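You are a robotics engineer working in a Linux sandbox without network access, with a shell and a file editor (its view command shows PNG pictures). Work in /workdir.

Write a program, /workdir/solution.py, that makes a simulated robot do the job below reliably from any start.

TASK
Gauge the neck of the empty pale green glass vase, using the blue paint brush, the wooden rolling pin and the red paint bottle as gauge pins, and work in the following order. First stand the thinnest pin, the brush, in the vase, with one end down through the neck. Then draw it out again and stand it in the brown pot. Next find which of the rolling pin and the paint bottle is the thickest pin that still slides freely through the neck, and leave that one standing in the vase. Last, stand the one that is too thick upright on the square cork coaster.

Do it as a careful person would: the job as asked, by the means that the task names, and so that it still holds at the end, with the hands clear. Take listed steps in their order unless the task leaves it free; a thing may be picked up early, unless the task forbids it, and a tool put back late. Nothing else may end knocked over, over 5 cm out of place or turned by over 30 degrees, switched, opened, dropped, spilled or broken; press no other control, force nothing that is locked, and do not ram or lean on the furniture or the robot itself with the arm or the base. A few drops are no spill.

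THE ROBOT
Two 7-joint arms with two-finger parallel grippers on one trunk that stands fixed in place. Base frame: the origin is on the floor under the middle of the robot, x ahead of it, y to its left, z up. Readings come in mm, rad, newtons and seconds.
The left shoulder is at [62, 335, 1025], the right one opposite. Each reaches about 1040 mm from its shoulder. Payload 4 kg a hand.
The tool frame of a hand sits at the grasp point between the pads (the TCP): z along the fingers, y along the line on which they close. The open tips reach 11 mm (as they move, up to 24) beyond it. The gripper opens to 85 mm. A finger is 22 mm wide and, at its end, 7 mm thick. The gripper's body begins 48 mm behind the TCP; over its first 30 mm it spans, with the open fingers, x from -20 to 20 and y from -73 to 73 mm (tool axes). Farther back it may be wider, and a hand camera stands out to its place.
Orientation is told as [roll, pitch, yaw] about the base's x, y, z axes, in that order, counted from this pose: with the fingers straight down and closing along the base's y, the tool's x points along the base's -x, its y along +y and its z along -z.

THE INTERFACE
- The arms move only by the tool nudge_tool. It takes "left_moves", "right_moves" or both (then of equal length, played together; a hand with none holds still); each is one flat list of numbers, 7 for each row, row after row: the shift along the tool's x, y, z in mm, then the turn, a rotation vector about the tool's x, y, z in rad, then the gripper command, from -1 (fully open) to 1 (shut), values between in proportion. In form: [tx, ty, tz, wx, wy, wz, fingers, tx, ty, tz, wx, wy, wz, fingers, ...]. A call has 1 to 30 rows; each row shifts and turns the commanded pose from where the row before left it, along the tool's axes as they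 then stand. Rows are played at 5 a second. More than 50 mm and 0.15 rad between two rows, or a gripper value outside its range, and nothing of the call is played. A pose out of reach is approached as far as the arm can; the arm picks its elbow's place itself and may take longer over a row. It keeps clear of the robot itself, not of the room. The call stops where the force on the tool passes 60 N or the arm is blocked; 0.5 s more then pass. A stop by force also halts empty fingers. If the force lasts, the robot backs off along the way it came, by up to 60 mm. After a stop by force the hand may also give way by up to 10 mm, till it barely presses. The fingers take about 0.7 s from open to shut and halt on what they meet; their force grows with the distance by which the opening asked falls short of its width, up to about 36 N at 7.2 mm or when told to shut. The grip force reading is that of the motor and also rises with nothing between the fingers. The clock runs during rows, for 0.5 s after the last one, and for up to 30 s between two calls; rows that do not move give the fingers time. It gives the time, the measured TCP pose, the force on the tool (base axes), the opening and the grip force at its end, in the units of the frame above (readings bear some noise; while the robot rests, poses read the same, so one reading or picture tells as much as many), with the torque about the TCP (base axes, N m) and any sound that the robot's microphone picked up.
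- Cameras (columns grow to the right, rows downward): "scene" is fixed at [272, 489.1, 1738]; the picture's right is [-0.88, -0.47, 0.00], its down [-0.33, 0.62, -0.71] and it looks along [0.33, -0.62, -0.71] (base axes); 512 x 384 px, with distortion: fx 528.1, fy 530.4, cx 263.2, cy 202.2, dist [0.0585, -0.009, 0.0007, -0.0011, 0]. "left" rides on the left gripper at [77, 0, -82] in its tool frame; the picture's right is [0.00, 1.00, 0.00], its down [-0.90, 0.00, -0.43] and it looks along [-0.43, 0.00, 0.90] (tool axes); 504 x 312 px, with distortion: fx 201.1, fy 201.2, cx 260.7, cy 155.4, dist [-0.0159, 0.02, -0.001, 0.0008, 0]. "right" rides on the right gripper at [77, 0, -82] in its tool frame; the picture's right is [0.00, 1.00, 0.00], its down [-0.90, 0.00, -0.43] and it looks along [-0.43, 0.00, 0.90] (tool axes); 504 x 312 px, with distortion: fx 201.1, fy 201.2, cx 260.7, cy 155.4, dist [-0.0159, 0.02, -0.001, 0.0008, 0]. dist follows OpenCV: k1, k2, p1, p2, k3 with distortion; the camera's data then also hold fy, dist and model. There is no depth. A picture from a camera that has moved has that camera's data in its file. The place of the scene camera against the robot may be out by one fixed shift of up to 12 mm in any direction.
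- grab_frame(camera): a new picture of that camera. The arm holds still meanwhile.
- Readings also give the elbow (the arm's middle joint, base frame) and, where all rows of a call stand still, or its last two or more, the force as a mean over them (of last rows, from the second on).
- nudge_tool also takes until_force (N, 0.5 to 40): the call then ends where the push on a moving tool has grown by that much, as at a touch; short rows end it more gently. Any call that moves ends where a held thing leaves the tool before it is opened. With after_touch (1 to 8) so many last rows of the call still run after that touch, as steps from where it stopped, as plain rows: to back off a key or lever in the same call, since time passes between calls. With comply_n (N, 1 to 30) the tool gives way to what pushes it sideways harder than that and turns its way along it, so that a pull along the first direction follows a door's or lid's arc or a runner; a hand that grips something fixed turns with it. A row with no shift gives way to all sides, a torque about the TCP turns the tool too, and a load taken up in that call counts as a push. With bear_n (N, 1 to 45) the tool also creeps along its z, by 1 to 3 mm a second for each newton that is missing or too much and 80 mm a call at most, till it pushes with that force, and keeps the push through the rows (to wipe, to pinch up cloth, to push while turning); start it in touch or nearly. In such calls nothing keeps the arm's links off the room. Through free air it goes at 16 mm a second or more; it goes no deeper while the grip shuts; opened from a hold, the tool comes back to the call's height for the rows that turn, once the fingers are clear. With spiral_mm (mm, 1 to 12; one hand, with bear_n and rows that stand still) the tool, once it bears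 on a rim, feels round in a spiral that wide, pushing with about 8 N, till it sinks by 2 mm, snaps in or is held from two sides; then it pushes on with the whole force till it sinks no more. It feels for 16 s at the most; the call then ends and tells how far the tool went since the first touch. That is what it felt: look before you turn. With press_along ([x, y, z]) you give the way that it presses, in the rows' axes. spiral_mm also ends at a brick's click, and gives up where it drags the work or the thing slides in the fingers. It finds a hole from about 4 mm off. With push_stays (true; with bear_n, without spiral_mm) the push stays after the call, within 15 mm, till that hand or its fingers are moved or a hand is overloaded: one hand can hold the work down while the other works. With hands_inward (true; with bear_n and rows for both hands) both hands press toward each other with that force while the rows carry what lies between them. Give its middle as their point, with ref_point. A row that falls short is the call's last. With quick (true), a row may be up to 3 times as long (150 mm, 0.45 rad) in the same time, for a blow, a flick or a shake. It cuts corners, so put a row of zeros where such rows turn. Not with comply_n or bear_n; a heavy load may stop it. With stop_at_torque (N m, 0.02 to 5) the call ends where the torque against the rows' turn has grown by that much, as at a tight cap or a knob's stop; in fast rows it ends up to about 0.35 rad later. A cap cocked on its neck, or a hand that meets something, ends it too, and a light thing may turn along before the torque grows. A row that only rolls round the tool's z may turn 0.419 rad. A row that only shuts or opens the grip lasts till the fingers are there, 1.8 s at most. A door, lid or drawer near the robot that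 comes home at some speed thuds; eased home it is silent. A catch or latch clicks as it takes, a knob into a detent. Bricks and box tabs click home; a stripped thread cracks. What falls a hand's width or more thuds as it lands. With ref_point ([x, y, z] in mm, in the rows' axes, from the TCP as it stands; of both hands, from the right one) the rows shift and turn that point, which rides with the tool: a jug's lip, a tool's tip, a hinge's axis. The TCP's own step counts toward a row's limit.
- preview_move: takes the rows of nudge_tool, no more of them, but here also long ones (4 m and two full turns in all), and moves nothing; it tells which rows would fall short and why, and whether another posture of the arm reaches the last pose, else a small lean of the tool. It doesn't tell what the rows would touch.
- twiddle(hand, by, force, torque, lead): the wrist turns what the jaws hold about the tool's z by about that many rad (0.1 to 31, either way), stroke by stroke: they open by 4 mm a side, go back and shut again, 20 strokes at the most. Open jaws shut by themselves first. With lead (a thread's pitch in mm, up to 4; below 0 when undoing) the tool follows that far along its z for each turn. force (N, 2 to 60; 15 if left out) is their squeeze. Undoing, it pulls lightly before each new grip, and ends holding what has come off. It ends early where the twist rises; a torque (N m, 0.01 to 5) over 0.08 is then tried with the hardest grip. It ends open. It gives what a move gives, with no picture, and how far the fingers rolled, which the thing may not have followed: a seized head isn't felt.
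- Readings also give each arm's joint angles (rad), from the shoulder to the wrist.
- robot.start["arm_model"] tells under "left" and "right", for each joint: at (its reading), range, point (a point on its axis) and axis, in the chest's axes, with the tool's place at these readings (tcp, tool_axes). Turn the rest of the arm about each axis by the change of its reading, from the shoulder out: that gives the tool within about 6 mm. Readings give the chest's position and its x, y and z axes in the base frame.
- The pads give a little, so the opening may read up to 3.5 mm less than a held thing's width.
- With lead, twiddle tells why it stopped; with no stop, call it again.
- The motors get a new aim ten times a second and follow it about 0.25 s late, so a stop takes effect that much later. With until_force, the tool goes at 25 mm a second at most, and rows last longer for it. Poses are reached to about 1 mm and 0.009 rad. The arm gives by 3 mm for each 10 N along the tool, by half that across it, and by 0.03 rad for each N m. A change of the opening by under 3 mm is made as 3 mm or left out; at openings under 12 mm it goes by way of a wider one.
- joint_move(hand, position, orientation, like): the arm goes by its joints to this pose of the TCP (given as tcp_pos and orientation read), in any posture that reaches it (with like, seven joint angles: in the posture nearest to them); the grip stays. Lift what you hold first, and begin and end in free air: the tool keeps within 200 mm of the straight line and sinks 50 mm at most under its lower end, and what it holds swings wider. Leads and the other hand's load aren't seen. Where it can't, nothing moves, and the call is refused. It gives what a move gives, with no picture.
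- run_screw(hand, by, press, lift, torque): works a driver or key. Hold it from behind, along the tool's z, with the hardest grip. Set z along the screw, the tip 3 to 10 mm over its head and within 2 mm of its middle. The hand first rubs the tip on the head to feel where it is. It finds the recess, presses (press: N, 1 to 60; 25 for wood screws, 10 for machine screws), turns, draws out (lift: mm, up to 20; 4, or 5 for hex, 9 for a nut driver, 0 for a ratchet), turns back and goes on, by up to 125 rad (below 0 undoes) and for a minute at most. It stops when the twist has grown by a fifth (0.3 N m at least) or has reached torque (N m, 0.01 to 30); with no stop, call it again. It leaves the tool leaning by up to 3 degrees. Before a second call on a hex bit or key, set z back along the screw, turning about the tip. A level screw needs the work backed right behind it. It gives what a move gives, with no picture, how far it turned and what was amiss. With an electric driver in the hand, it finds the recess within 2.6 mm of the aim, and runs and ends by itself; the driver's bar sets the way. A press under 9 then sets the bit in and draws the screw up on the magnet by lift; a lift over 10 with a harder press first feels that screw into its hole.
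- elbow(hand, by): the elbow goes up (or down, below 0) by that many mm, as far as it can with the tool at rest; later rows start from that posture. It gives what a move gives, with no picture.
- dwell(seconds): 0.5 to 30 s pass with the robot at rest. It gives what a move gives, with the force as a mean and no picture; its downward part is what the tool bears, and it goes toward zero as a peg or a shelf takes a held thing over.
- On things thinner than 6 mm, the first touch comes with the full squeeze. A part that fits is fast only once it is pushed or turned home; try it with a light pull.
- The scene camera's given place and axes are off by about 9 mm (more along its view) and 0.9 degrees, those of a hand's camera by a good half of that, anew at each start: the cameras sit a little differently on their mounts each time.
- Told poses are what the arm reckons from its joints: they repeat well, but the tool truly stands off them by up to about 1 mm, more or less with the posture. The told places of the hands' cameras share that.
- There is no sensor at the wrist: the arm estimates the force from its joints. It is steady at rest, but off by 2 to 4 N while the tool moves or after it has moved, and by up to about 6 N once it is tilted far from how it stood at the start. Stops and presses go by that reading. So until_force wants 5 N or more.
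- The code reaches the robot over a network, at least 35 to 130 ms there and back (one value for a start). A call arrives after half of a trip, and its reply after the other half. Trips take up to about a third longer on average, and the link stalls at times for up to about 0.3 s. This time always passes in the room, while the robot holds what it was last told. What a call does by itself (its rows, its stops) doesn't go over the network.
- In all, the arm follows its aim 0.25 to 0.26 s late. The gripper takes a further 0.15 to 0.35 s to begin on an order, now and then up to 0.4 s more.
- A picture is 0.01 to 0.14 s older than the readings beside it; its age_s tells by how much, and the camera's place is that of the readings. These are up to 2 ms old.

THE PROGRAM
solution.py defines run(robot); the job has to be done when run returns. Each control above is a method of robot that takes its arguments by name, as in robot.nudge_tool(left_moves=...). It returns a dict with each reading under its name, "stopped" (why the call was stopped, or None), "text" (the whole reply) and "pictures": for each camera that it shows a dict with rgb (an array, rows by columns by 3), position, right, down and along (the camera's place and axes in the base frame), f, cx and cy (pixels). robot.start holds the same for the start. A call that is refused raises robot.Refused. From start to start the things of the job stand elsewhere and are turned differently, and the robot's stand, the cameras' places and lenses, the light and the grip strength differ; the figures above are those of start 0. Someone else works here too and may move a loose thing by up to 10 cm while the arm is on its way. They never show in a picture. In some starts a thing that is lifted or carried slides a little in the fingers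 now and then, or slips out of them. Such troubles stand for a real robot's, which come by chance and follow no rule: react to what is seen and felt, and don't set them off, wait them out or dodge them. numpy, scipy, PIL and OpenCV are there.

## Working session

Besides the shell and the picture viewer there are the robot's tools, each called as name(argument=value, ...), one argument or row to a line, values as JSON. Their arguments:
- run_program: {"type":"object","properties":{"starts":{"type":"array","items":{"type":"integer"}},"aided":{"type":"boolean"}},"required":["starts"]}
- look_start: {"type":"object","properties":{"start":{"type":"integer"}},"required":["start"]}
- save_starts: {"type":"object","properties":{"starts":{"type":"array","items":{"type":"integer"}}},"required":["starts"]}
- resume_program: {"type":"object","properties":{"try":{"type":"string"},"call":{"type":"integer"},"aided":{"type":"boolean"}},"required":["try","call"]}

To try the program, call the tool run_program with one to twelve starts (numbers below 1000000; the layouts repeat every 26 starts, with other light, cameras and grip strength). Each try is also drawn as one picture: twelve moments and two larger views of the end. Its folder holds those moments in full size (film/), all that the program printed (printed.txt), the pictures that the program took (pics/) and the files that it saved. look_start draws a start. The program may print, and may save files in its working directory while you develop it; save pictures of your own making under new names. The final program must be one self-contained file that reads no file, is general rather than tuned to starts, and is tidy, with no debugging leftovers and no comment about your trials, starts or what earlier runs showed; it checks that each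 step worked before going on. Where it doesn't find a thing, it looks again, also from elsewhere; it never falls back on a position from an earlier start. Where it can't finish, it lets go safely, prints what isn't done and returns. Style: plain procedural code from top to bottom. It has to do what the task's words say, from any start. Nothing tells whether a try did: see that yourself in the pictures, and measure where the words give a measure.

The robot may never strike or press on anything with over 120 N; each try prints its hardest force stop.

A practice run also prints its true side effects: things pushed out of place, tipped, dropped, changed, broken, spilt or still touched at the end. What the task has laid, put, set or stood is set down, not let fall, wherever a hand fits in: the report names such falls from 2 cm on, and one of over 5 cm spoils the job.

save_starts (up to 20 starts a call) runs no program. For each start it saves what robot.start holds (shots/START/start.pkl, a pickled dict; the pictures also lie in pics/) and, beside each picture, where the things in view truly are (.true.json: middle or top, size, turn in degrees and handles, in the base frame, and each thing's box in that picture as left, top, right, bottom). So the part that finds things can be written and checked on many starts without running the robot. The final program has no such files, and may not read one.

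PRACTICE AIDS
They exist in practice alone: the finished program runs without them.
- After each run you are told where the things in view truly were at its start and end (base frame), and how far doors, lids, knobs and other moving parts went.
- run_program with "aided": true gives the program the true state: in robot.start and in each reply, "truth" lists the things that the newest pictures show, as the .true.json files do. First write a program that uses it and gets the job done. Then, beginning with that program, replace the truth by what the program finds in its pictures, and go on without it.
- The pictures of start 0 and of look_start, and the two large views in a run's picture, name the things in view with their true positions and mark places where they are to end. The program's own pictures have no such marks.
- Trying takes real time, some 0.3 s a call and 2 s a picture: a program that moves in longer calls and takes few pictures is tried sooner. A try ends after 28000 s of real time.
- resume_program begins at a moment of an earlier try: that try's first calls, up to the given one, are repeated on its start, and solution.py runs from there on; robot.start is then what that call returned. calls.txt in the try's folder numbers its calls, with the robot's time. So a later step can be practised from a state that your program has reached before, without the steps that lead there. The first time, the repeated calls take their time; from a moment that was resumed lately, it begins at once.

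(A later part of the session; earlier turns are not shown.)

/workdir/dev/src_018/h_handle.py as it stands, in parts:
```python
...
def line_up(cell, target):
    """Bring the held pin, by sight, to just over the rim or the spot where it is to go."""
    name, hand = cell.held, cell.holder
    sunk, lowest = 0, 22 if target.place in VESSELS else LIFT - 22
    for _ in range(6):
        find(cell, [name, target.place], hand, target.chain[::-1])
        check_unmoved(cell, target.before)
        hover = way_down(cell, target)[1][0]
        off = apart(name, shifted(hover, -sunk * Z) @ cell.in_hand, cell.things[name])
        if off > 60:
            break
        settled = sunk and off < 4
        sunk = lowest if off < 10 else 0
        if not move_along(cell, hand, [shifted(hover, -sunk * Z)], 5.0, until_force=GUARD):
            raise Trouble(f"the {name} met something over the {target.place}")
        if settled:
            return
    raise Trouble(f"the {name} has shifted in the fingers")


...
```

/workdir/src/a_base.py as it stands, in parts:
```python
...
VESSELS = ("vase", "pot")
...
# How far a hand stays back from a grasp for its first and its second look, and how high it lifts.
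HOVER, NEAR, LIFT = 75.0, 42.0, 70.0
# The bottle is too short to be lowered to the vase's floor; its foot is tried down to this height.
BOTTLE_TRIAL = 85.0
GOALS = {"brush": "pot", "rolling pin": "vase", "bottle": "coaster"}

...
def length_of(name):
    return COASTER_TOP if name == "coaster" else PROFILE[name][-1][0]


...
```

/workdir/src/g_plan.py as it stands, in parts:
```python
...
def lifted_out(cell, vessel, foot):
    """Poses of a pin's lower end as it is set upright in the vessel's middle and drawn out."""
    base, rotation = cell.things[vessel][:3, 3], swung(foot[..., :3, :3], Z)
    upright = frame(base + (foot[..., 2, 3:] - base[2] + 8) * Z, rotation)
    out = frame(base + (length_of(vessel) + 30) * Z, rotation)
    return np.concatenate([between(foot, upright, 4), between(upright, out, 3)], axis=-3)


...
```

```bash
cd /workdir && cat src/b_kin.py src/c_clear.py; cat dev/tail.py; cat dev/tr.sh; ls runs | tail -30
```

```text
# ---------------------------------------------------------------- kinematics

def read_arm(start, hand):
    """The arm's joint axes and tool pose, with all joints at zero."""
    model, chest = start["arm_model"][hand], np.array(start["chest position"])
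    tool_axes = Rotation.from_matrix(np.transpose(model["tool_axes"])).as_matrix()
    arm = SimpleNamespace(axes=unit(np.array(model["axis"])), points=model["point"] + chest,
                          tool=frame(model["tcp"] + chest, tool_axes), limits=np.array(model["range"]))
    tool, points, axes = forward(arm, -np.array([model["at"]]))
    arm.tool, arm.points, arm.axes = tool[0], points[0], axes[0]
    return arm


def forward(arm, joints):
    """Tool poses, joint points and joint axes for rows of joint angles."""
    rotation, shift = np.tile(np.eye(3), (len(joints), 1, 1)), np.zeros((len(joints), 3))
    points, axes = np.empty((2, len(joints), 7, 3))
    sines, versines = np.sin(joints)[..., None, None], 1 - np.cos(joints)[..., None, None]
    for i in range(7):
        points[:, i], axes[:, i] = rotation @ arm.points[i] + shift, rotation @ arm.axes[i]
        skew = np.cross(np.eye(3), arm.axes[i])
        rotation = rotation @ (np.eye(3) + sines[:, i] * skew + versines[:, i] * (skew @ skew))
        shift = points[:, i] - rotation @ arm.points[i]
    return frame(shift, rotation) @ arm.tool, points, axes


def euler_zyz(rotation, sign):
    return np.stack([np.arctan2(sign * rotation[:, 1, 2], sign * rotation[:, 0, 2]),
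                     sign * np.arccos(np.clip(rotation[:, 2, 2], -1, 1)),
                     np.arctan2(sign * rotation[:, 2, 1], -sign * rotation[:, 2, 0])], axis=1)


def rough_joints(arm, tools, swivel, wrist_sign):
    """Joint angles in closed form, neglecting the links' small side offsets."""
    shoulder = np.append(arm.points[5, :2], arm.points[1, 2])
    upper, fore = np.diff(arm.points[[1, 3, 5], 2])
    reach = tools[:, :3, 3] - tools[:, :3, 2] * (arm.tool[2, 3] - arm.points[5, 2]) - shoulder
    span = np.linalg.norm(reach, axis=1)
    elbow = np.arccos(np.clip((span ** 2 - upper ** 2 - fore ** 2) / (2 * upper * fore), -1, 1))
    lean = np.arccos(reach[:, 2] / span) - np.arctan2(fore * np.sin(elbow), upper + fore * np.cos(elbow))
    heading = np.arctan2(reach[:, 1], reach[:, 0])
    upper_arm = about(unit(reach), swivel) @ about(Z, heading) @ about(Y, lean)
    first = euler_zyz(upper_arm, np.where(upper_arm[:, 2, 0] <= 0, 1, -1))
    rest = np.swapaxes(upper_arm @ about(Y, elbow), 1, 2) @ tools[:, :3, :3] @ arm.tool[:3, :3].T
    return np.column_stack([first, elbow, euler_zyz(rest, wrist_sign)]) * np.sign(arm.axes.sum(axis=1))


def track(arm, joints, tools, rounds=3):
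    """Take the joints to nearby tool poses by the least joint motion; also says which got there."""
    for done in range(rounds + 1):
        now, points, axes = forward(arm, joints)
        error = np.hstack([(tools[..., :3, 3] - now[:, :3, 3]) / 300,
                           turn_vector(tools[..., :3, :3] @ np.swapaxes(now[:, :3, :3], 1, 2))])
        if done == rounds:
            return joints, np.abs(error).max(axis=1) < 0.002
        slopes = np.concatenate([np.cross(axes, now[:, None, :3, 3] - points) / 300, axes], axis=2)
        normal = np.swapaxes(slopes, 1, 2) @ slopes + 1e-4 * np.eye(6)
        joints = joints + np.clip((slopes @ np.linalg.solve(normal, error[..., None]))[..., 0], -0.3, 0.3)


def strain(arm, joints):
    """0 for an easy posture, 1 and more close to a joint's end or to a straight elbow or wrist."""
    room = np.minimum(joints - arm.limits[:, 0], arm.limits[:, 1] - joints).min(axis=-1)
    terms = [(0.4 - room) / 0.32, (0.7 - joints[..., 3]) / 0.4, (0.6 - np.abs(joints[..., 5])) / 0.35]
    return np.maximum(np.max(terms, axis=0), 0)


def postures(arm, tools):
    """Rough joint angles that reach the tool poses, and the index of the pose that each reaches."""
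    index, swivel, sign = grid(np.arange(len(tools)), np.radians([-50, -25, 0, 25, 50]), [-1, 1])
    joints = rough_joints(arm, tools[index], swivel, sign)
    good = strain(arm, joints) < 1
    return joints[good], index[good]


# ---------------------------------------------------------------- clearance

def tip_reach(opening):
    """How far the finger tips stand beyond the TCP."""
    return np.sqrt(57.15 ** 2 - (opening / 2 - 4.9) ** 2) - 32.6


def pad_spheres(opening):
    """Spheres, as rows of x, y, z and radius in the tool frame, that cover the finger pads."""
    return np.array([(x, side * (opening / 2 + 5), tip_reach(opening) - back, 5.5)
                     for x in (-6, 6) for side in (-1, 1) for back in (5, 18, 31)])


def body_spheres(opening):
    """Spheres that cover the finger links, the gripper's body, its cameras and the wrist."""
    knuckle = np.array([opening / 2 + 14, tip_reach(opening) - 50])
    crank = np.array([58, -72 - 20 * opening / OPEN])
    paired = [(x, *link, 14) for x in (-6, 6) for link in (knuckle, (knuckle + crank) / 2, crank)]
    paired += [(0, opening / 4 + 10, tip_reach(opening) - 68, 19), (0, 18, -88, 26),
               (80, 10, -100, 21), (54, 28, -155, 25), (-36, 8, -104, 22)]
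    single = [(0, 0, z, 42) for z in (-122, -150, -185, -220, -250)]
    single += [(55, 0, -117, 12), (54, 0, -155, 25), (0, 0, -280, 50), (0, 0, -310, 64)]
    return np.array(paired + [(x, -y, z, r) for x, y, z, r in paired] + single)


def thing_spheres(name, pose, count=14):
    radius = radius_of(name)
    heights = np.linspace(radius, length_of(name) - 4 if name == "bottle" else length_of(name) - radius, count)
    return np.column_stack([apply(pose, heights[:, None] * Z), radius_at(name, heights) + 1])


def placed(poses, spheres):
    centres = apply(poses, spheres[:, :3])
    return np.concatenate([centres, np.broadcast_to(spheres[:, 3:], centres.shape[:-1] + (1,))], axis=-1)


def link_spheres(points):
    """Spheres that cover the upper arm and the forearm, from the joints' points."""
    shares = np.linspace(0, 1, 6)[:, None]
    upper = points[:, 1:2] + (points[:, 3:4] - points[:, 1:2]) * shares
    fore = points[:, 3:4] + (points[:, 5:6] - points[:, 3:4]) * shares[1:-1]
    radii = np.broadcast_to(np.array([68, 54, 52, 52, 56, 70, 58, 50, 46, 48.0])[:, None], (len(points), 10, 1))
    return np.concatenate([np.concatenate([upper, fore], axis=1), radii], axis=-1)


def arm_spheres(arm, joints, on_tool):
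    tools, points, _ = forward(arm, joints)
    return np.concatenate([placed(tools, on_tool), link_spheres(points)], axis=1)


def solid(pose, half_sizes, radius=0.0):
    """A box about the pose, widened in its x and y by the radius: with no width, a cylinder."""
    return inverse(pose), np.array(half_sizes, float), radius


def box(pose, low, high):
    return solid(pose @ frame(np.add(low, high) / 2), np.subtract(high, low) / 2)


def thing_solids(name, pose):
    if name == "coaster":
        return [box(pose, (-COASTER_HALF, -COASTER_HALF, 0), (COASTER_HALF, COASTER_HALF, COASTER_TOP))]
    parts = {"bottle": [(0, 128, 25), (128, 172, 15)], "vase": [(0, 80, 44), (80, 136, 38)]}
    return [solid(pose @ frame(Z * (low + high) / 2), (0, 0, (high - low) / 2), radius)
            for low, high, radius in parts.get(name, [(0, length_of(name), radius_of(name))])]


def cabinet_solid(cell):
    return box(cell.cabinet, (*-CABINET_HALF, -CABINET_HEIGHT), (*CABINET_HALF, 0))


def room_solids(cell):
    """The robot's post, the wall behind the cabinet with its sill, and the plants beyond its far side."""
    wall, side = CABINET_HALF
    return [solid(frame(), (0, 0, 2500), 60),
            box(cell.cabinet, (wall + WALL_GAP, -2000, -1000), (wall + 500, 2000, 2000)),
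            box(cell.cabinet, (wall - 150, -2000, -1000), (wall + 500, -420, 250)),
            box(cell.cabinet, (-1200, side + 50, -1000), (-100, 1000, 235)),
            box(cell.cabinet, (-100, side + 70, -1000), (wall, 1000, 130)),
            box(cell.cabinet, (-1200, side, -1000), (-520, 1000, 800))]


def obstacles(cell, leave_out=()):
    """All that a hand must keep clear of, apart from the other arm."""
    if cell.cabinet is None:
        return [box(frame(), (260, -1000, 0), (1400, 1000, CABINET_HEIGHT + 220))]
    solids = room_solids(cell) + ([] if "cabinet" in leave_out else [cabinet_solid(cell)])
    for name, pose in cell.things.items():
        if name not in leave_out and name != cell.held:
            solids += thing_solids(name, pose)
    return solids


def clearance(spheres, solids, others=None):
    """The least gap of each set of spheres to the solids and to some other spheres."""
    centres, radii = spheres[..., :3], spheres[..., 3]
    gaps = np.full(radii.shape, 1000.0)
    for to_solid, half_sizes, radius in solids:
        out = np.abs(centres @ to_solid[:3, :3].T + to_solid[:3, 3]) - half_sizes
        dx, dy, dz = out[..., 0], out[..., 1], out[..., 2]
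        across = np.hypot(np.maximum(dx, 0), np.maximum(dy, 0)) + np.minimum(np.maximum(dx, dy), 0) - radius
        gap = np.hypot(np.maximum(across, 0), np.maximum(dz, 0)) + np.minimum(np.maximum(across, dz), 0)
        gaps = np.minimum(gaps, gap)
    if others is not None:
        distances = cdist(centres.reshape(-1, 3), others[:, :3]) - others[:, 3]
        gaps = np.minimum(gaps, distances.min(axis=1).reshape(gaps.shape))
    return (gaps - radii).min(axis=-1)


def hand_spheres(cell, hand):
    """Spheres in the tool frame that cover the hand as it is now, and what it holds."""
    opening = opening_of(cell, hand)
    spheres = [pad_spheres(opening), body_spheres(opening)]
    if cell.held and cell.holder == hand:
        spheres.append(thing_spheres(cell.held, cell.in_hand))
    return np.vstack(spheres)


def resting_spheres(cell, hand, joints=None):
    """A whole arm as an obstacle to the other one, with some room to spare."""
    joints = joints_of(cell, hand) if joints is None else joints
    return arm_spheres(cell.arms[hand], joints[None], hand_spheres(cell, hand))[0] + [0, 0, 0, 25]




# ======== development hooks ========
import pickle, time, copy
np.set_printoptions(precision=1, suppress=True, linewidth=200)
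TN={'paint brush':'brush','rolling pin':'rolling pin','paint bottle':'bottle','daisy vase':'vase','glazed pot':'pot','cork coaster':'coaster'}
DEV=SimpleNamespace(truth={},looks=[],pics=[],fits={},calls=0,log=open('trace.txt','w'),t0=time.time())
def trace(*a): print(*a,file=DEV.log,flush=True)
class Spy:
    def __init__(s,r): s.r=r;s.start=r.start;s.Refused=r.Refused
    def __getattr__(s,k):
        f=getattr(s.r,k)
        def g(**kw):
            DEV.calls+=1
            try: x=f(**kw)
            except s.Refused as e:
                trace('  REFUSED',k,e,{a:np.round(b,2).tolist() if a!='hand' else b for a,b in kw.items() if 'moves' not in a});raise
            for t in x.get('truth') or []:
                if 'centre' in t and t['name'] in TN: DEV.truth[TN[t['name']]]=t
            if k=='grab_frame': DEV.pics.append((kw['camera'],x['pictures'][kw['camera']]))
            elif 'time' in x:
                h=kw.get('hand') or ('left' if 'left_moves' in kw else 'right')
                trace(f"  #{DEV.calls} t{x['time']:.0f} {k[:5]} {h[0]} n{len(kw.get(h+'_moves',[]))//7} uf{kw.get('until_force')}",np.array(x[h+'_tcp_pos']),'F',np.array(x[h+'_contact_force']),'w',x[h+'_grip_width'],x[h+'_finger_force'],'q',np.array(x[h+'_joint angles']),(x['stopped'] or '')[:130])
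                if x.get('heard'): trace('     HEARD',x['heard'])
            return x
        return g
_locate,_look,_run,_new_cell=locate,look,run,new_cell
def locate(cell,views,name):
    f=_locate(cell,views,name);DEV.fits[name]=f;return f
def state(cell): return copy.deepcopy({k:v for k,v in vars(cell).items() if k not in('robot','reading')})|{'reading':{k:v for k,v in cell.reading.items() if k not in('pictures',)}}
def look(cell):
    st=state(cell);DEV.pics.clear();DEV.truth={};t=time.time()
    seen=_look(cell);out=[]
    for n in THINGS:
        f=DEV.fits.get(n);T=DEV.truth.get(n)
        e=(axis_points(n,f.pose,3)[1]-T['centre']).round(0).astype(int).tolist() if f and T else '?'
        out.append(f"{n[:3]}{'*' if n==cell.held else ''}{'' if n in seen else ' UNSEEN'} {e} s{f.support:.2f} d{f.doubt:.1f}"+(f" t{np.degrees(tilt_of(f.pose)):.0f}/{T and T['tilt']}" if n in PINS else '') if f else n+' none')
    trace(f"LOOK {len(DEV.looks)} #{DEV.calls} {time.time()-t:.1f}s",' | '.join(out).replace(', ',','))
    DEV.looks.append(dict(state=st,pics=list(DEV.pics),truth=dict(DEV.truth),after=copy.deepcopy(cell.things)))
    return seen
def traced(name):
    f=globals()[name]
    def g(cell,*a,**k):
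        trace('>',name,[x for x in a if isinstance(x,(str,float,int))],'#',DEV.calls)
        try: r=f(cell,*a,**k)
        except Trouble as e: trace('! ',name,e);raise
        if isinstance(r,(bool,float,np.floating,np.bool_)): trace('<',name,r)
        if name=='plan_pick' and r: p=r[0];t=p.tool;trace(f"  plan {p.hand} c{p.cost:.1f} h{t[2,3]:.0f} dip{np.degrees(-np.arcsin(t[2,2])):.0f} {'up' if t[2,0]>0 else 'dn'} e{int(p.end[2,3]>0)} r{np.degrees(p.roll):.0f}")
        if name=='survey': trace('  cabinet',cell.cabinet[:3,3])
        return r
    globals()[name]=g
for _n in ('survey','stand','pick','plan_pick','carry','lower','let_go','feel','make_room','grip','watch','back_off','try_bottle','check_result','give_up','line_up'): traced(_n)
def run(robot):
    try: _run(Spy(robot))
    finally:
        pickle.dump(DEV.looks,open('looks.pkl','wb'));trace('real',time.time()-DEV.t0)
#!/bin/bash
grep -v 'EXTRA\|TEXT' runs/$1/trace.txt | grep -B${2:-8} -A${3:-1} -m${4:-4} '^!  \(stand\|try_b\|check_r\)' | cut -c1-${W:-250}
015_start17
015_start18
015_start19
015_start20
015_start21
015_start7
016_start14
017_start15
017_start17
017_start22
017_start23
017_start24
017_start26
017_start27
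017_start28
017_start29
017_start30
017_start31
018_start32
018_start34
018_start35
018_start36
018_start37
018_start38
018_start39
018_start40
018_start41
018_start42
018_start43
018_start46
```

```bash
cd /workdir && python - <<'P'
import re
p='src/a_base.py';s=open(p).read()
s=s.replace("""HOVER, NEAR, LIFT = 75.0, 42.0, 70.0
""","""HOVER, NEAR, LIFT = 75.0, 42.0, 70.0
# How high over a vessel's rim a pin's foot arrives and leaves.
OVER_RIM = 42.0
""")
open(p,'w').write(s)
p='src/g_plan.py';s=open(p).read()
s=s.replace("(length_of(vessel) + 30) * Z","(length_of(vessel) + OVER_RIM) * Z")
open(p,'w').write(s)
p='src/h_handle.py';s=open(p).read()
s=s.replace("sunk, lowest = 0, 22 if target.place in VESSELS else LIFT - 22","sunk, lowest = 0, OVER_RIM - 8 if target.place in VESSELS else LIFT - 22")
open(p,'w').write(s)
P
./build.sh dev/tail.py; sed -n 1,200p dev/kinsim.py
```

```text
# kinematic dry run of the planner: no vision, no physics
exec(open('/workdir/dev/common.py').read())
cabs=pickle.load(open('dev/cabs.pkl','rb'))
class Fake:
    class Refused(Exception): pass
    def __init__(s,cell): s.c=cell;s.log=[];s.minmin=1e3
    def put(s,h,q):
        T=forward(s.c.arms[h],q[None])[0][0];r=dict(s.c.reading,stopped=None)
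        with warnings.catch_warnings(action='ignore'): r[h+'_orientation']=Rotation.from_matrix(T[:3,:3]@FINGERS_DOWN).as_euler('xyz')
        r[h+'_tcp_pos']=T[:3,3];r[h+'_joint angles']=q;return r
    def joint_move(s,hand,position,orientation,like):
        c=s.c;Q=np.linspace(joints_of(c,hand),like,12)
        if c.held and c.holder==hand: s.log+=list(axis_points(c.held,forward(c.arms[hand],Q)[0]@c.in_hand,3)[:,1])
        return s.put(hand,np.array(like))
    def nudge_tool(s,until_force=None,bear_n=None,**kw):
        (k,rows),=kw.items();h=k[:-6];c=s.c;T=tool_of(c,h);q=joints_of(c,h)
        for r in np.reshape(rows,(-1,7)):
            T=T@frame(r[:3],turn(r[3:6]));q=track(c.arms[h],q[None],T[None])[0][0]
        out=s.put(h,q);w=c.asked[h]
        out[h+'_grip_width']=w if w>0 else GRIP_WIDTH[c.want];out[h+'_finger_force']=25.0*(w==0);return out
def look(cell): return {n:0.5 for n in THINGS}
def feel(cell,hand,shift):
    d=7 if not cell.held else 8 if shift[2]==-22 else 22
    move_along(cell,hand,[shifted(tool_of(cell,hand),d*unit(shift))]);return True
_pick,_carry=pick,carry
def pick(cell,name,place): cell.want=name;return _pick(cell,name,place)
def carry(cell,place):
    cell.robot.log=[];r=_carry(cell,place);P=np.array(cell.robot.log)
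    if len(P):
        L=apply(inverse(cell.cabinet),P);ins=(CABINET_HALF-np.abs(L[:,:2])).min(1)
        cell.out.append(f"{cell.held[:3]}>{place[:3]} up{L[:,2].max()-max(L[0,2],L[-1,2]):.0f} in{ins.min():.0f}({min(ins[0],ins[-1]):.0f}) len{np.linalg.norm(np.diff(P,axis=0),axis=1).sum():.0f}")
    return r
def perturb(c,rng):
    for _ in range(200):
        n=rng.choice(THINGS+("brush","brush","rolling pin"));p=c.things[n];mid=axis_points(n,p,3)[1]
        d=rng.uniform(40,100)*about(Z,rng.uniform(0,6.3))@X
        q=frame(mid+d,about(Z,rng.uniform(-.55,.55)))@frame(-mid)@p
        S=thing_spheres(n,q) if n!='coaster' else np.array([[*q[:3,3],55]])
        if clearance(S,obstacles(c,('cabinet',n)))>12 and (np.abs(apply(inverse(c.cabinet),S[:,:3])[:,:2])+S[:,3:]<CABINET_HALF-5).all():
            c.things[n]=q;return n
def drop(c,rng):
    n=rng.choice(("brush","brush","rolling pin","bottle"));want=rng.choice([3,10,100])
    for _ in range(5000):
        mid=apply(c.cabinet,np.array([[*(rng.uniform(-1,1,2)*(CABINET_HALF-30)),radius_of(n)]]))[0];a=about(Z,rng.uniform(0,6.3))@X
        q=along(mid-a*length_of(n)/2,a);S=thing_spheres(n,q,40);S[:,3]-=1
        g=clearance(S,obstacles(c,('cabinet',n)))
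        if 0<g<want and (np.abs(apply(inverse(c.cabinet),S[:,:3])[:,:2])<CABINET_HALF+20).all():
            c.things[n]=q;return f'{n} dropped gap {g:.0f} at {apply(inverse(c.cabinet),mid[None])[0,:2].round()}'
TRIES=5
if __name__=='__main__':
  for s in map(int,sys.argv[1:]):
    k=s%26%25;c=shot_cell(k);c.cabinet=cabs[k];c.robot=Fake(c);c.out=[];t=time.time();c.reading['stopped']=None
    c.bottle_spot=c.things['bottle'][:3,3]
    moved=(drop if s>=100 else perturb)(c,np.random.default_rng(s)) if s>=26 else ''
    print=lambda *a: c.out.append(a[0]) if 'Mis' in a[0] else None
    for h in HANDS:
        tool=tool_of(c,h);move_along(c,h,[shifted(tool,(1200-tool[2,3])*Z)])
    ok=all(insist(c,*st) for st in [(withdraw,),(stand,'brush','vase'),(stand,'brush','pot'),(try_bottle,),(stand,'bottle','top'),(stand,'rolling pin','vase'),(stand,'bottle','coaster'),(check_result,)])
    del print
    print(s,moved,'OK' if ok else 'FAIL','%.0fs'%(time.time()-t),' | '.join(o[8:] for o in c.out if 'Mis' in o),flush=True)
```

```bash
cd /workdir && (OMP_NUM_THREADS=1 OPENBLAS_NUM_THREADS=1 timeout 560 python dev/kinsim.py $(seq 0 2 24) > /tmp/k0.txt 2>&1 & OMP_NUM_THREADS=1 OPENBLAS_NUM_THREADS=1 timeout 560 python dev/kinsim.py $(seq 1 2 23) > /tmp/k1.txt 2>&1; wait); cat /tmp/k0.txt /tmp/k1.txt | cut -c1-200
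```

```text
0  OK 25s 
2  OK 10s 
4  OK 25s 
6  OK 29s 
8  OK 14s 
10  OK 31s 
12  OK 13s 
14  OK 22s 
16  OK 12s 
18  OK 10s 
20  OK 17s 
22  OK 10s 
24  OK 12s 
1  OK 25s 
3  OK 13s 
5  OK 11s 
7  OK 10s 
9  OK 12s 
11  OK 18s 
13  OK 20s 
15  OK 64s 
17  OK 12s 
19  OK 40s 
21  OK 25s 
23  OK 13s 
```

```bash
cd /workdir && cat src/e_see.py src/f_find.py
```

```text
# ---------------------------------------------------------------- pictures

def ramp(values, low, high):
    return np.clip((values - low) / (high - low), 0, 1)


def told_pose(picture):
    axes = np.column_stack([picture["right"], picture["down"], picture["along"]])
    return frame(picture["position"], Rotation.from_matrix(axes).as_matrix())


def camera_pose(cell, view):
    return view.told @ cell.corrections[view.camera]


def project(cell, view, points):
    """Pixel places and depths of points."""
    local = apply(inverse(camera_pose(cell, view)), points.reshape(-1, 3)).reshape(points.shape)
    return local[..., :2] / np.maximum(local[..., 2:], 1) * view.focal + view.centre, local[..., 2]


def sample(image, pixels):
    """The image's values at these places, interpolated."""
    places = pixels.reshape(-1, 2).astype(np.float32)
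    padded = np.vstack([places, np.zeros((256 - len(places) % 256, 2), np.float32)]).reshape(-1, 256, 2)
    values = cv2.remap(image, padded, None, cv2.INTER_LINEAR, borderMode=cv2.BORDER_REPLICATE)
    return values.reshape((-1,) + image.shape[2:])[:len(places)].reshape(pixels.shape[:-1] + image.shape[2:])


def first_hits(origin, rays, spheres):
    """How far unit rays run before they meet one of the spheres."""
    offsets = spheres[:, :3] - origin
    middle = rays @ offsets.T
    half_chord = spheres[:, 3] ** 2 - (offsets ** 2).sum(axis=1) + middle ** 2
    entry = middle - np.sqrt(np.maximum(half_chord, 0))
    return np.where((half_chord > 0) & (entry > 0), entry, 1e4).min(axis=1)


def make_view(cell, camera, picture):
    """A picture without its lens distortion, and how far it sees past the robot at each pixel."""
    focal = np.array([picture["f"], picture.get("fy", picture["f"])])
    centre = np.array([picture["cx"], picture["cy"]])
    matrix = np.array([[focal[0], 0, centre[0]], [0, focal[1], centre[1]], [0, 0, 1]])
    height, width = picture["rgb"].shape[:2]
    maps = cv2.initUndistortRectifyMap(matrix, np.array(picture.get("dist", np.zeros(5)), float), None,
                                       matrix, (width, height), cv2.CV_32FC1)
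    rgb = cv2.remap(picture["rgb"].astype(np.float32), *maps, cv2.INTER_CUBIC, borderMode=cv2.BORDER_REPLICATE)
    view = SimpleNamespace(camera=camera, told=told_pose(picture), focal=focal, centre=centre, rgb=rgb)
    spheres = []
    for hand in HANDS:
        on_tool = np.vstack([pad_spheres(opening_of(cell, hand)), body_spheres(opening_of(cell, hand))])
        if hand == camera:
            on_tool = on_tool[on_tool[:, 0] < 50]
        spheres.append(placed(tool_of(cell, hand), on_tool))
        spheres.append(link_spheres(forward(cell.arms[hand], joints_of(cell, hand)[None])[1])[0])
    rows, columns = grid(np.arange(1.5, height, 4), np.arange(1.5, width, 4))
    rays = unit(np.column_stack([(np.column_stack([columns, rows]) - centre) / focal, np.ones(len(rows))]))
    local = placed(inverse(camera_pose(cell, view)), np.vstack(spheres))
    sight = (first_hits(np.zeros(3), rays, local) * rays[:, 2]).reshape(len(np.unique(rows)), -1)
    sight = cv2.resize(sight.astype(np.float32), (width, height), interpolation=cv2.INTER_NEAREST)
    view.sight = cv2.erode(sight, np.ones((5, 5), np.uint8))
    view.sight[:3] = view.sight[-3:] = view.sight[:, :3] = view.sight[:, -3:] = 0
    return view


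def take_view(cell, camera):
    return make_view(cell, camera, cell.robot.grab_frame(camera=camera)["pictures"][camera])


def in_sight(view, pixels, depth, slack=0.0):
    return (depth > 60) & (depth - slack < sample(view.sight, pixels))


def read_colours(cell, view):
    """Balance the picture on the cabinet's white top and rate each pixel for each thing's colour."""
    top = np.column_stack(grid(np.linspace(-0.9, 0.9, 40), np.linspace(-0.85, 0.85, 25), [0]))
    pixels, depth = project(cell, view, apply(cell.cabinet, top * [*CABINET_HALF, 0]))
    colours = sample(view.rgb, pixels[in_sight(view, pixels, depth)])
    if len(colours) > 150 or view.camera not in cell.whites:
        colours = colours if len(colours) > 150 else view.rgb.reshape(-1, 3)
        cell.whites[view.camera] = np.median(colours[colours.min(axis=1) >= np.median(colours.min(axis=1))], axis=0)
    view.rgb = np.maximum(view.rgb / cell.whites[view.camera].astype(np.float32), 0)
    view.light = view.rgb.mean(axis=2)
    red, green, blue = np.moveaxis(view.rgb / (3 * view.light[..., None] + 0.1), 2, 0)
    greenness = cv2.GaussianBlur(green - (red + blue) / 2, (0, 0), 0.9)
    tan = ramp(red - green, 0.22, 0.15) * ramp(view.light, 0.2, 0.35)
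    view.colours = {"blue": ramp(blue - red, 0.06, 0.16) * ramp(blue - green, 0.02, 0.08),
                    "red": ramp(red - green, 0.25, 0.42),
                    "wood": ramp(red - blue, 0.06, 0.12) * tan,
                    "cork": ramp(red - blue, 0.13, 0.19) * tan,
                    "green": ramp(greenness, 0.006, 0.018) * ramp(view.light, 0.15, 0.3),
                    "dark": ramp(view.light, 0.5, 0.28) * ramp(red - green, 0.45, 0.33) * ramp(blue - red, 0.2, 0.1)}
    view.distances = {colour: cv2.distanceTransform((rating < 0.5).astype(np.uint8), cv2.DIST_L2, 3)
                      for colour, rating in view.colours.items()}
    return view


# ---------------------------------------------------------------- outlines

def round_outline(profile, eye):
    """Points and normals on the silhouette of a round body, for an eye in its frame."""
    heights, radii = np.transpose(profile)
    slopes = -np.arctan2(np.diff(radii), np.diff(heights))
    distance, bearing = np.hypot(eye[0], eye[1]), np.arctan2(eye[1], eye[0])
    z = np.arange(heights[0] + 2, heights[-1], 5.0)
    r, slope = np.interp(z, heights, radii), slopes[np.searchsorted(heights, z) - 1]
    cosine = (r - np.tan(slope) * (eye[2] - z)) / max(distance, 1e-6)
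    seen = np.abs(cosine) < 1
    parts = [np.column_stack([z, r, slope, side * np.arccos(np.clip(cosine, -1, 1))])[seen] for side in (-1, 1)]
    limits = np.concatenate([[-np.pi / 2], slopes, [np.pi / 2]])
    for i, (z, r) in enumerate(profile):
        angle = np.linspace(-np.pi, np.pi, int(8 + r), endpoint=False)
        slope = np.arctan((r - distance * np.cos(angle)) / (eye[2] - z + 1e-6))
        seen = (slope > limits[i]) & (slope < limits[i + 1])
        parts.append(np.column_stack([np.full_like(angle, z), np.full_like(angle, r), slope, angle])[seen])
    z, r, slope, angle = np.vstack(parts).T
    outward = np.column_stack([np.cos(angle + bearing), np.sin(angle + bearing), np.zeros(len(angle))])
    return r[:, None] * outward + z[:, None] * Z, np.cos(slope)[:, None] * outward + np.sin(slope)[:, None] * Z


def edge_normals(points, tangents, outward, eye):
    """Normals to a sharp edge and to the lines of sight, on its outward side."""
    across = unit(np.cross(tangents, points - eye))
    return across * np.sign((across * outward).sum(axis=1, keepdims=True))


def ring_outline(height, radius, outward, eye):
    """Points on the near side of a ring round the axis, and the normals there."""
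    spokes = about(Z, np.arctan2(eye[1], eye[0]) + np.linspace(-1, 1, 11)) @ X
    points = height * Z + radius * spokes
    return points, edge_normals(points, np.cross(Z, spokes), outward * Z, eye)


def square_outline(low, high, height, count, eye):
    """Points on the sides of a level rectangle, and the normals there."""
    shares = np.linspace(0.06, 0.94, count)[:, None]
    corners = np.array([(*low, height), (high[0], low[1], height), (*high, height), (low[0], high[1], height)])
    points = np.vstack([corners[i - 1] + (corners[i] - corners[i - 1]) * shares for i in range(4)])
    outward = np.repeat([-X, -Y, X, Y], count, axis=0)
    return points, edge_normals(points, np.cross(Z, outward), outward, eye)


def outlines(name, eye):
    """The coloured parts of a thing's silhouette, as colour, points and normals in its frame."""
    if name == "cabinet":
        return [("seam", *square_outline(*SEAMS, 0, 30, eye))]
    if name == "coaster":
        return [("cork", *square_outline((-COASTER_HALF,) * 2, (COASTER_HALF,) * 2, COASTER_TOP - 1, 12, eye))]
    found = [("red", *ring_outline(*ring, eye)) for ring in BOTTLE_RINGS if name == "bottle"]
    for colour, low, high in COLOURS[name]:
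        profile = PROFILE[name]
        if name == "brush":
            profile = [(z, r) for z, r in profile if low <= z <= high]
        points, normals = round_outline(profile, eye)
        keep = (points[:, 2] >= low) & (points[:, 2] <= high)
        if name in ("vase", "bottle", "pot"):
            passed = (points + 1.5 * normals)[:, None] + unit(points - eye)[:, None] * np.arange(-150, 151, 5)[:, None]
            inside = np.hypot(passed[..., 0], passed[..., 1]) < radius_at(name, passed[..., 2])
            keep &= ~(inside & (passed[..., 2] > 0) & (passed[..., 2] < length_of(name))).any(axis=1)
        found.append((colour, points[keep], normals[keep]))
    return found


def edge_offsets(view, colour, pixels, normals, span):
    """How far along each normal, within the span, the colour ends or a seam runs; nan where it doesn't."""
    steps = np.arange(-span - 3, span + 3.1, 0.5)
    lines = pixels[:, None] + steps[:, None] * normals[:, None]
    middle = np.arange(6, len(steps) - 6)
    if colour == "seam":
        sideways = np.array([-3, -1.5, 0, 1.5, 3])[:, None, None, None] * normals[:, None, ::-1] * [1, -1]
        light = sample(view.light, lines + sideways).mean(axis=0)
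        flanks = np.minimum(light[:, middle - 4], light[:, middle + 4])
        response = (flanks - light[:, middle]) / 0.08 * (flanks > 0.6)
        sharpness = np.maximum(np.minimum(np.roll(light, 4, 1), np.roll(light, -4, 1)) - light, 0) ** 2
    else:
        rating = sample(view.colours[colour], lines)
        inner = np.max([rating[:, middle - k] for k in (1, 2, 3)], axis=0)
        response = inner - np.mean([rating[:, middle + k] for k in (1, 2, 3, 4, 5)], axis=0)
        response = response + 0.3 * (rating[:, middle - 1] - rating[:, middle + 1])
        rgb = sample(view.rgb, lines)
        sharpness = ((np.roll(rgb, 1, 1) - np.roll(rgb, -1, 1)) ** 2).sum(axis=2) ** 1.5
        if colour in ("green", "wood"):
            sharpness = np.maximum(np.roll(rating, 1, 1) - np.roll(rating, -1, 1), 0) ** 2
    best = np.argmax(np.minimum(response, 1.5) * (1 - 0.3 * (steps[middle] / span) ** 2), axis=1)
    weights = sharpness * (np.abs(steps - steps[middle][best][:, None]) < 1.6) + 1e-12
    offsets = weights @ steps / weights.sum(axis=1)
    return np.where(response[np.arange(len(best)), best] > 0.45, offsets, np.nan)


def match_outline(cell, view, name, pose, span):
    """Set a thing's outline against a picture.

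    Gives, for each point of it that is in sight, the point, the change of its offset for each mm
    that it moves, and the offset in pixels to the edge that was found.
    """
    camera = camera_pose(cell, view)
    eye = camera[:3, 3]
    screens = [thing_spheres(other, cell.things[other]) for other in ("pot", "bottle", "rolling pin")
               if other != name and other in cell.things]
    matches = [np.empty((0, 7))]
    for colour, points, normals in outlines(name, apply(inverse(pose), eye[None])[0]):
        points, normals = apply(pose, points), normals @ pose[:3, :3].T
        pixels, depth = project(cell, view, points)
        local = normals @ camera[:3, :3]
        flat = np.linalg.norm(local[:, :2], axis=1, keepdims=True)
        directions = local[:, :2] / np.maximum(flat, 1e-6)
        keep = in_sight(view, pixels, depth) & in_sight(view, pixels + 3 * directions, depth)
        if screens:
            keep &= first_hits(eye, unit(points - eye), np.vstack(screens)) > np.linalg.norm(points - eye, axis=1)
        if keep.any():
            gains = normals[keep] / flat[keep] * view.focal[0] / depth[keep, None]
            offsets = edge_offsets(view, colour, pixels[keep], directions[keep], span)
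            matches.append(np.column_stack([points[keep], gains, offsets]))
    matches = np.vstack(matches)
    return matches[:, :3], matches[:, 3:6], matches[:, 6]


def twist_slopes(pivot, points, gains):
    """How the offsets change with a shift and a turn about the pivot frame's axes."""
    return np.hstack([gains @ pivot[:3, :3], np.cross(points - pivot[:3, 3], gains) @ pivot[:3, :3]])


def twisted(pose, pivot, twist):
    return pivot @ frame(twist[:3], turn(twist[3:])) @ inverse(pivot) @ pose


def robust_solve(slopes, offsets, spreads, drift, span):
    """The step that best explains the offsets, given the unknowns' spreads and their drift so far."""
    step, prior = np.zeros(len(spreads)), 1 / np.square(spreads)
    normal = np.diag(prior)
    for scale in np.geomspace(span, max(span / 5, 0.6), 5):
        weights = 1 / (1 + ((offsets - slopes @ step) / scale) ** 2) ** 2 / EDGE_NOISE ** 2
        normal = slopes.T @ (slopes * weights[:, None]) + np.diag(prior)
        step = np.linalg.solve(normal, slopes.T @ (weights * offsets) - prior * drift)
    return step, np.linalg.inv(normal)


def fit_thing(cell, views, name, pose, spreads, pivot=None):
    """Fit a thing to its outlines. The spreads say how freely it shifts and turns in the pivot's frame."""
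    pivot = frame(axis_points(name, pose, 3)[1]) if pivot is None else pivot
    drift = np.zeros(6)
    for span in (7, 4, 2.5, 2.5):
        matches = [match_outline(cell, view, name, pose, span) for view in views]
        points, gains, offsets = (np.concatenate(values) for values in zip(*matches))
        found = np.isfinite(offsets)
        slopes = twist_slopes(pivot, points[found], gains[found])
        step, covariance = robust_solve(slopes, offsets[found], spreads, drift, span)
        pose, drift = twisted(pose, pivot, step), drift + step
    agreeing = np.count_nonzero(np.abs(offsets[found] - slopes @ step) < 1.3)
    ends = twist_slopes(pivot, np.repeat(axis_points(name, pose), 3, axis=0), np.tile(np.eye(3), (2, 1)))
    return SimpleNamespace(pose=pose, doubt=np.sqrt(np.diag(ends @ covariance @ ends.T).max()),
                           support=agreeing / max(len(offsets), 40), score=1.5 * agreeing - 0.5 * len(offsets))
# ---------------------------------------------------------------- finding things

def probe_points(name):
    """Points just inside a thing, by their colour."""
    if name == "coaster":
        return [("cork", np.column_stack(grid(*[np.linspace(-41, 41, 4)] * 2, [COASTER_TOP])))]
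    probes = []
    for colour, low, high in COLOURS[name]:
        heights = np.linspace(low + 3, high - 3, int((high - low) / 22) + 2)
        radii = radius_at(name, heights)[:, None] - 4
        sides = [0 * X] if name == "brush" else [X, Y, -X, -Y]
        probes.append((colour, np.vstack([heights[:, None] * Z + radii * side for side in sides])))
    return probes


def evidence(cell, views, probes, poses, blur):
    """For each pose, how well the probes fall on their colours in the pictures, from 0 to 1."""
    total, count = np.zeros((2, len(poses)))
    for colour, points in probes:
        points = apply(poses, points)
        for view in views:
            pixels, depth = project(cell, view, points)
            seen = in_sight(view, pixels, depth)
            miss = sample(view.distances[colour], pixels) * depth / view.focal[0]
            total += (seen / (1 + (miss / blur) ** 2)).sum(axis=1)
            count += seen.sum(axis=1)
    unseen = len(views) * sum(len(points) for _, points in probes) - count
    return (total + 0.1 * unseen * 0.5) / (count + 0.1 * unseen + 1e-9)


def resting_poses(cell, views, name, lying):
    """Poses on the cabinet's top, upright or lying, at the spots where the thing's colour shows."""
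    spots = np.column_stack(grid(*[np.arange(-half, half + 1, 5) for half in CABINET_HALF], [0]))
    spots = apply(cell.cabinet, spots)
    colour, low, high = max(COLOURS[name], key=lambda part: part[2] - part[1])
    middle, rise = (low + high) / 2, radius_of(name)
    probe = Z * (rise if lying else middle)
    score = evidence(cell, views, [(colour, probe[None])], frame(spots), 8)
    spots = spots[np.argsort(-score)[:900:3 if lying else 1]]
    if name == "coaster":
        return frame(spots[:, None], about(Z, np.radians(np.arange(0, 90, 10)))).reshape(-1, 4, 4)
    if not lying:
        return frame(spots)
    axes = about(Z, np.radians(np.arange(0, 180 if name == "rolling pin" else 360, 5))) @ X
    return along(spots[:, None] + rise * Z - middle * axes, axes).reshape(-1, 4, 4)


def find_cabinet(cell, views):
    """Lay the pictures on the plane of the top and find the white rectangle with its edges."""
    cell_size = 4.0
    xs, ys = np.arange(0, 1400, cell_size), np.arange(-700, 700, cell_size)
    plane = np.column_stack(grid(xs, ys, [CABINET_HEIGHT]))
    total, count = np.zeros((len(plane), 2)), np.ones((len(plane), 1))
    for view in views:
        light = cv2.GaussianBlur(view.rgb, (0, 0), 0.8).min(axis=2)
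        white = ramp(light / np.percentile(light, 92), 0.5, 0.8)
        edges = ramp(np.hypot(*np.gradient(np.log(np.maximum(light, 0) + 40))), 0.008, 0.03)
        pixels, depth = project(cell, view, plane)
        seen = in_sight(view, pixels, depth)[:, None]
        total, count = total + seen * sample(np.dstack([white, edges]).astype(np.float32), pixels), count + seen
    layers = (total / count).reshape(len(xs), len(ys), 2).astype(np.float32)
    half = int(np.hypot(*CABINET_HALF) / cell_size) + 16
    patch = np.column_stack(grid(*[np.arange(-half, half + 1) * cell_size] * 2, [0]))
    best = (-np.inf, None)
    for heading in np.radians(np.arange(-90, 90, 1.5)):
        beyond = (np.abs(patch @ about(Z, heading))[:, :2] - CABINET_HALF).max(axis=1)
        top, around, rim, inner, outer = (band / band.sum() for band in (
            (beyond > low) & (beyond <= high) for low, high in ((-200, 0), (0, 45), (-22, 4), (-50, -26), (8, 30))))
        template = np.column_stack([top - around, 1.5 * rim - inner - 0.5 * outer])
        template = template.reshape(2 * half + 1, -1, 2).astype(np.float32)
        _, score, _, (j, i) = cv2.minMaxLoc(cv2.matchTemplate(layers, template, cv2.TM_CCORR))
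        if score > best[0]:
            best = (score, frame((xs[i + half], ys[j + half], CABINET_HEIGHT), about(Z, heading)))
    if best[0] < 0.3:
        raise Trouble("the cabinet was not found")
    return best[1]


def aim_scene_camera(cell, view):
    """Turn the scene camera's model until the things fall on their colours."""
    turns = np.column_stack(grid(*[np.arange(-0.05, 0.051, 0.005)] * 2, [0]))
    camera = camera_pose(cell, view)
    seen_moves = camera @ frame(rotation=turn(-turns)) @ inverse(camera)
    scores = sum(evidence(cell, [view], probe_points(name), seen_moves @ pose, 6)
                 for name, pose in cell.things.items())
    cell.corrections["scene"] = cell.corrections["scene"] @ frame(rotation=turn(turns[np.argmax(scores)]))


def calibrate(cell, views, spans):
    """Adjust the cameras' mounts, the cabinet and the things on it together, to fit all outlines."""
    cameras, bodies = list(cell.corrections), ["cabinet"] + list(cell.things)
    spreads = [[12] * 3 + [0.015] * 3 if camera == "scene" else [4] * 3 + [0.007] * 3 for camera in cameras]
    spreads += [[30, 30, 10, 1e-5, 1e-5, 0.1]] + [RESTING] * len(cell.things)
    spreads = np.array(spreads, float).ravel()
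    drift, rise = np.zeros((len(spreads) // 6, 6)), 6 * len(cameras) + 2
    for span in spans:
        poses = dict(cell.things, cabinet=cell.cabinet)
        pivots = {name: frame(pose[:3, 3]) for name, pose in poses.items()}
        rows, measured = [], []
        for view, name in itertools.product(views, bodies):
            points, gains, offsets = match_outline(cell, view, name, poses[name], span)
            points, gains, offsets = (values[np.isfinite(offsets)] for values in (points, gains, offsets))
            slopes = np.zeros((len(points), len(drift), 6))
            slopes[:, cameras.index(view.camera)] = -twist_slopes(camera_pose(cell, view), points, gains)
            slopes[:, len(cameras) + bodies.index(name)] = twist_slopes(pivots[name], points, gains)
            slopes[:, len(cameras), 2] = gains[:, 2]
            rows.append(slopes.reshape(len(points), len(spreads)))
            measured.append(offsets)
        for i, camera in enumerate(cameras):
            drift[i] = np.append(cell.corrections[camera][:3, 3], turn_vector(cell.corrections[camera][:3, :3]))
        step, _ = robust_solve(np.vstack(rows), np.concatenate(measured), spreads, drift.ravel(), span)
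        steps = dict(zip(cameras + bodies, step.reshape(-1, 6)))
        for camera in cameras:
            cell.corrections[camera] = cell.corrections[camera] @ frame(steps[camera][:3], turn(steps[camera][3:]))
        cell.cabinet = twisted(cell.cabinet, pivots["cabinet"], steps["cabinet"])
        for name in cell.things:
            cell.things[name] = shifted(twisted(poses[name], pivots[name], steps[name]), step[rise] * Z)
```

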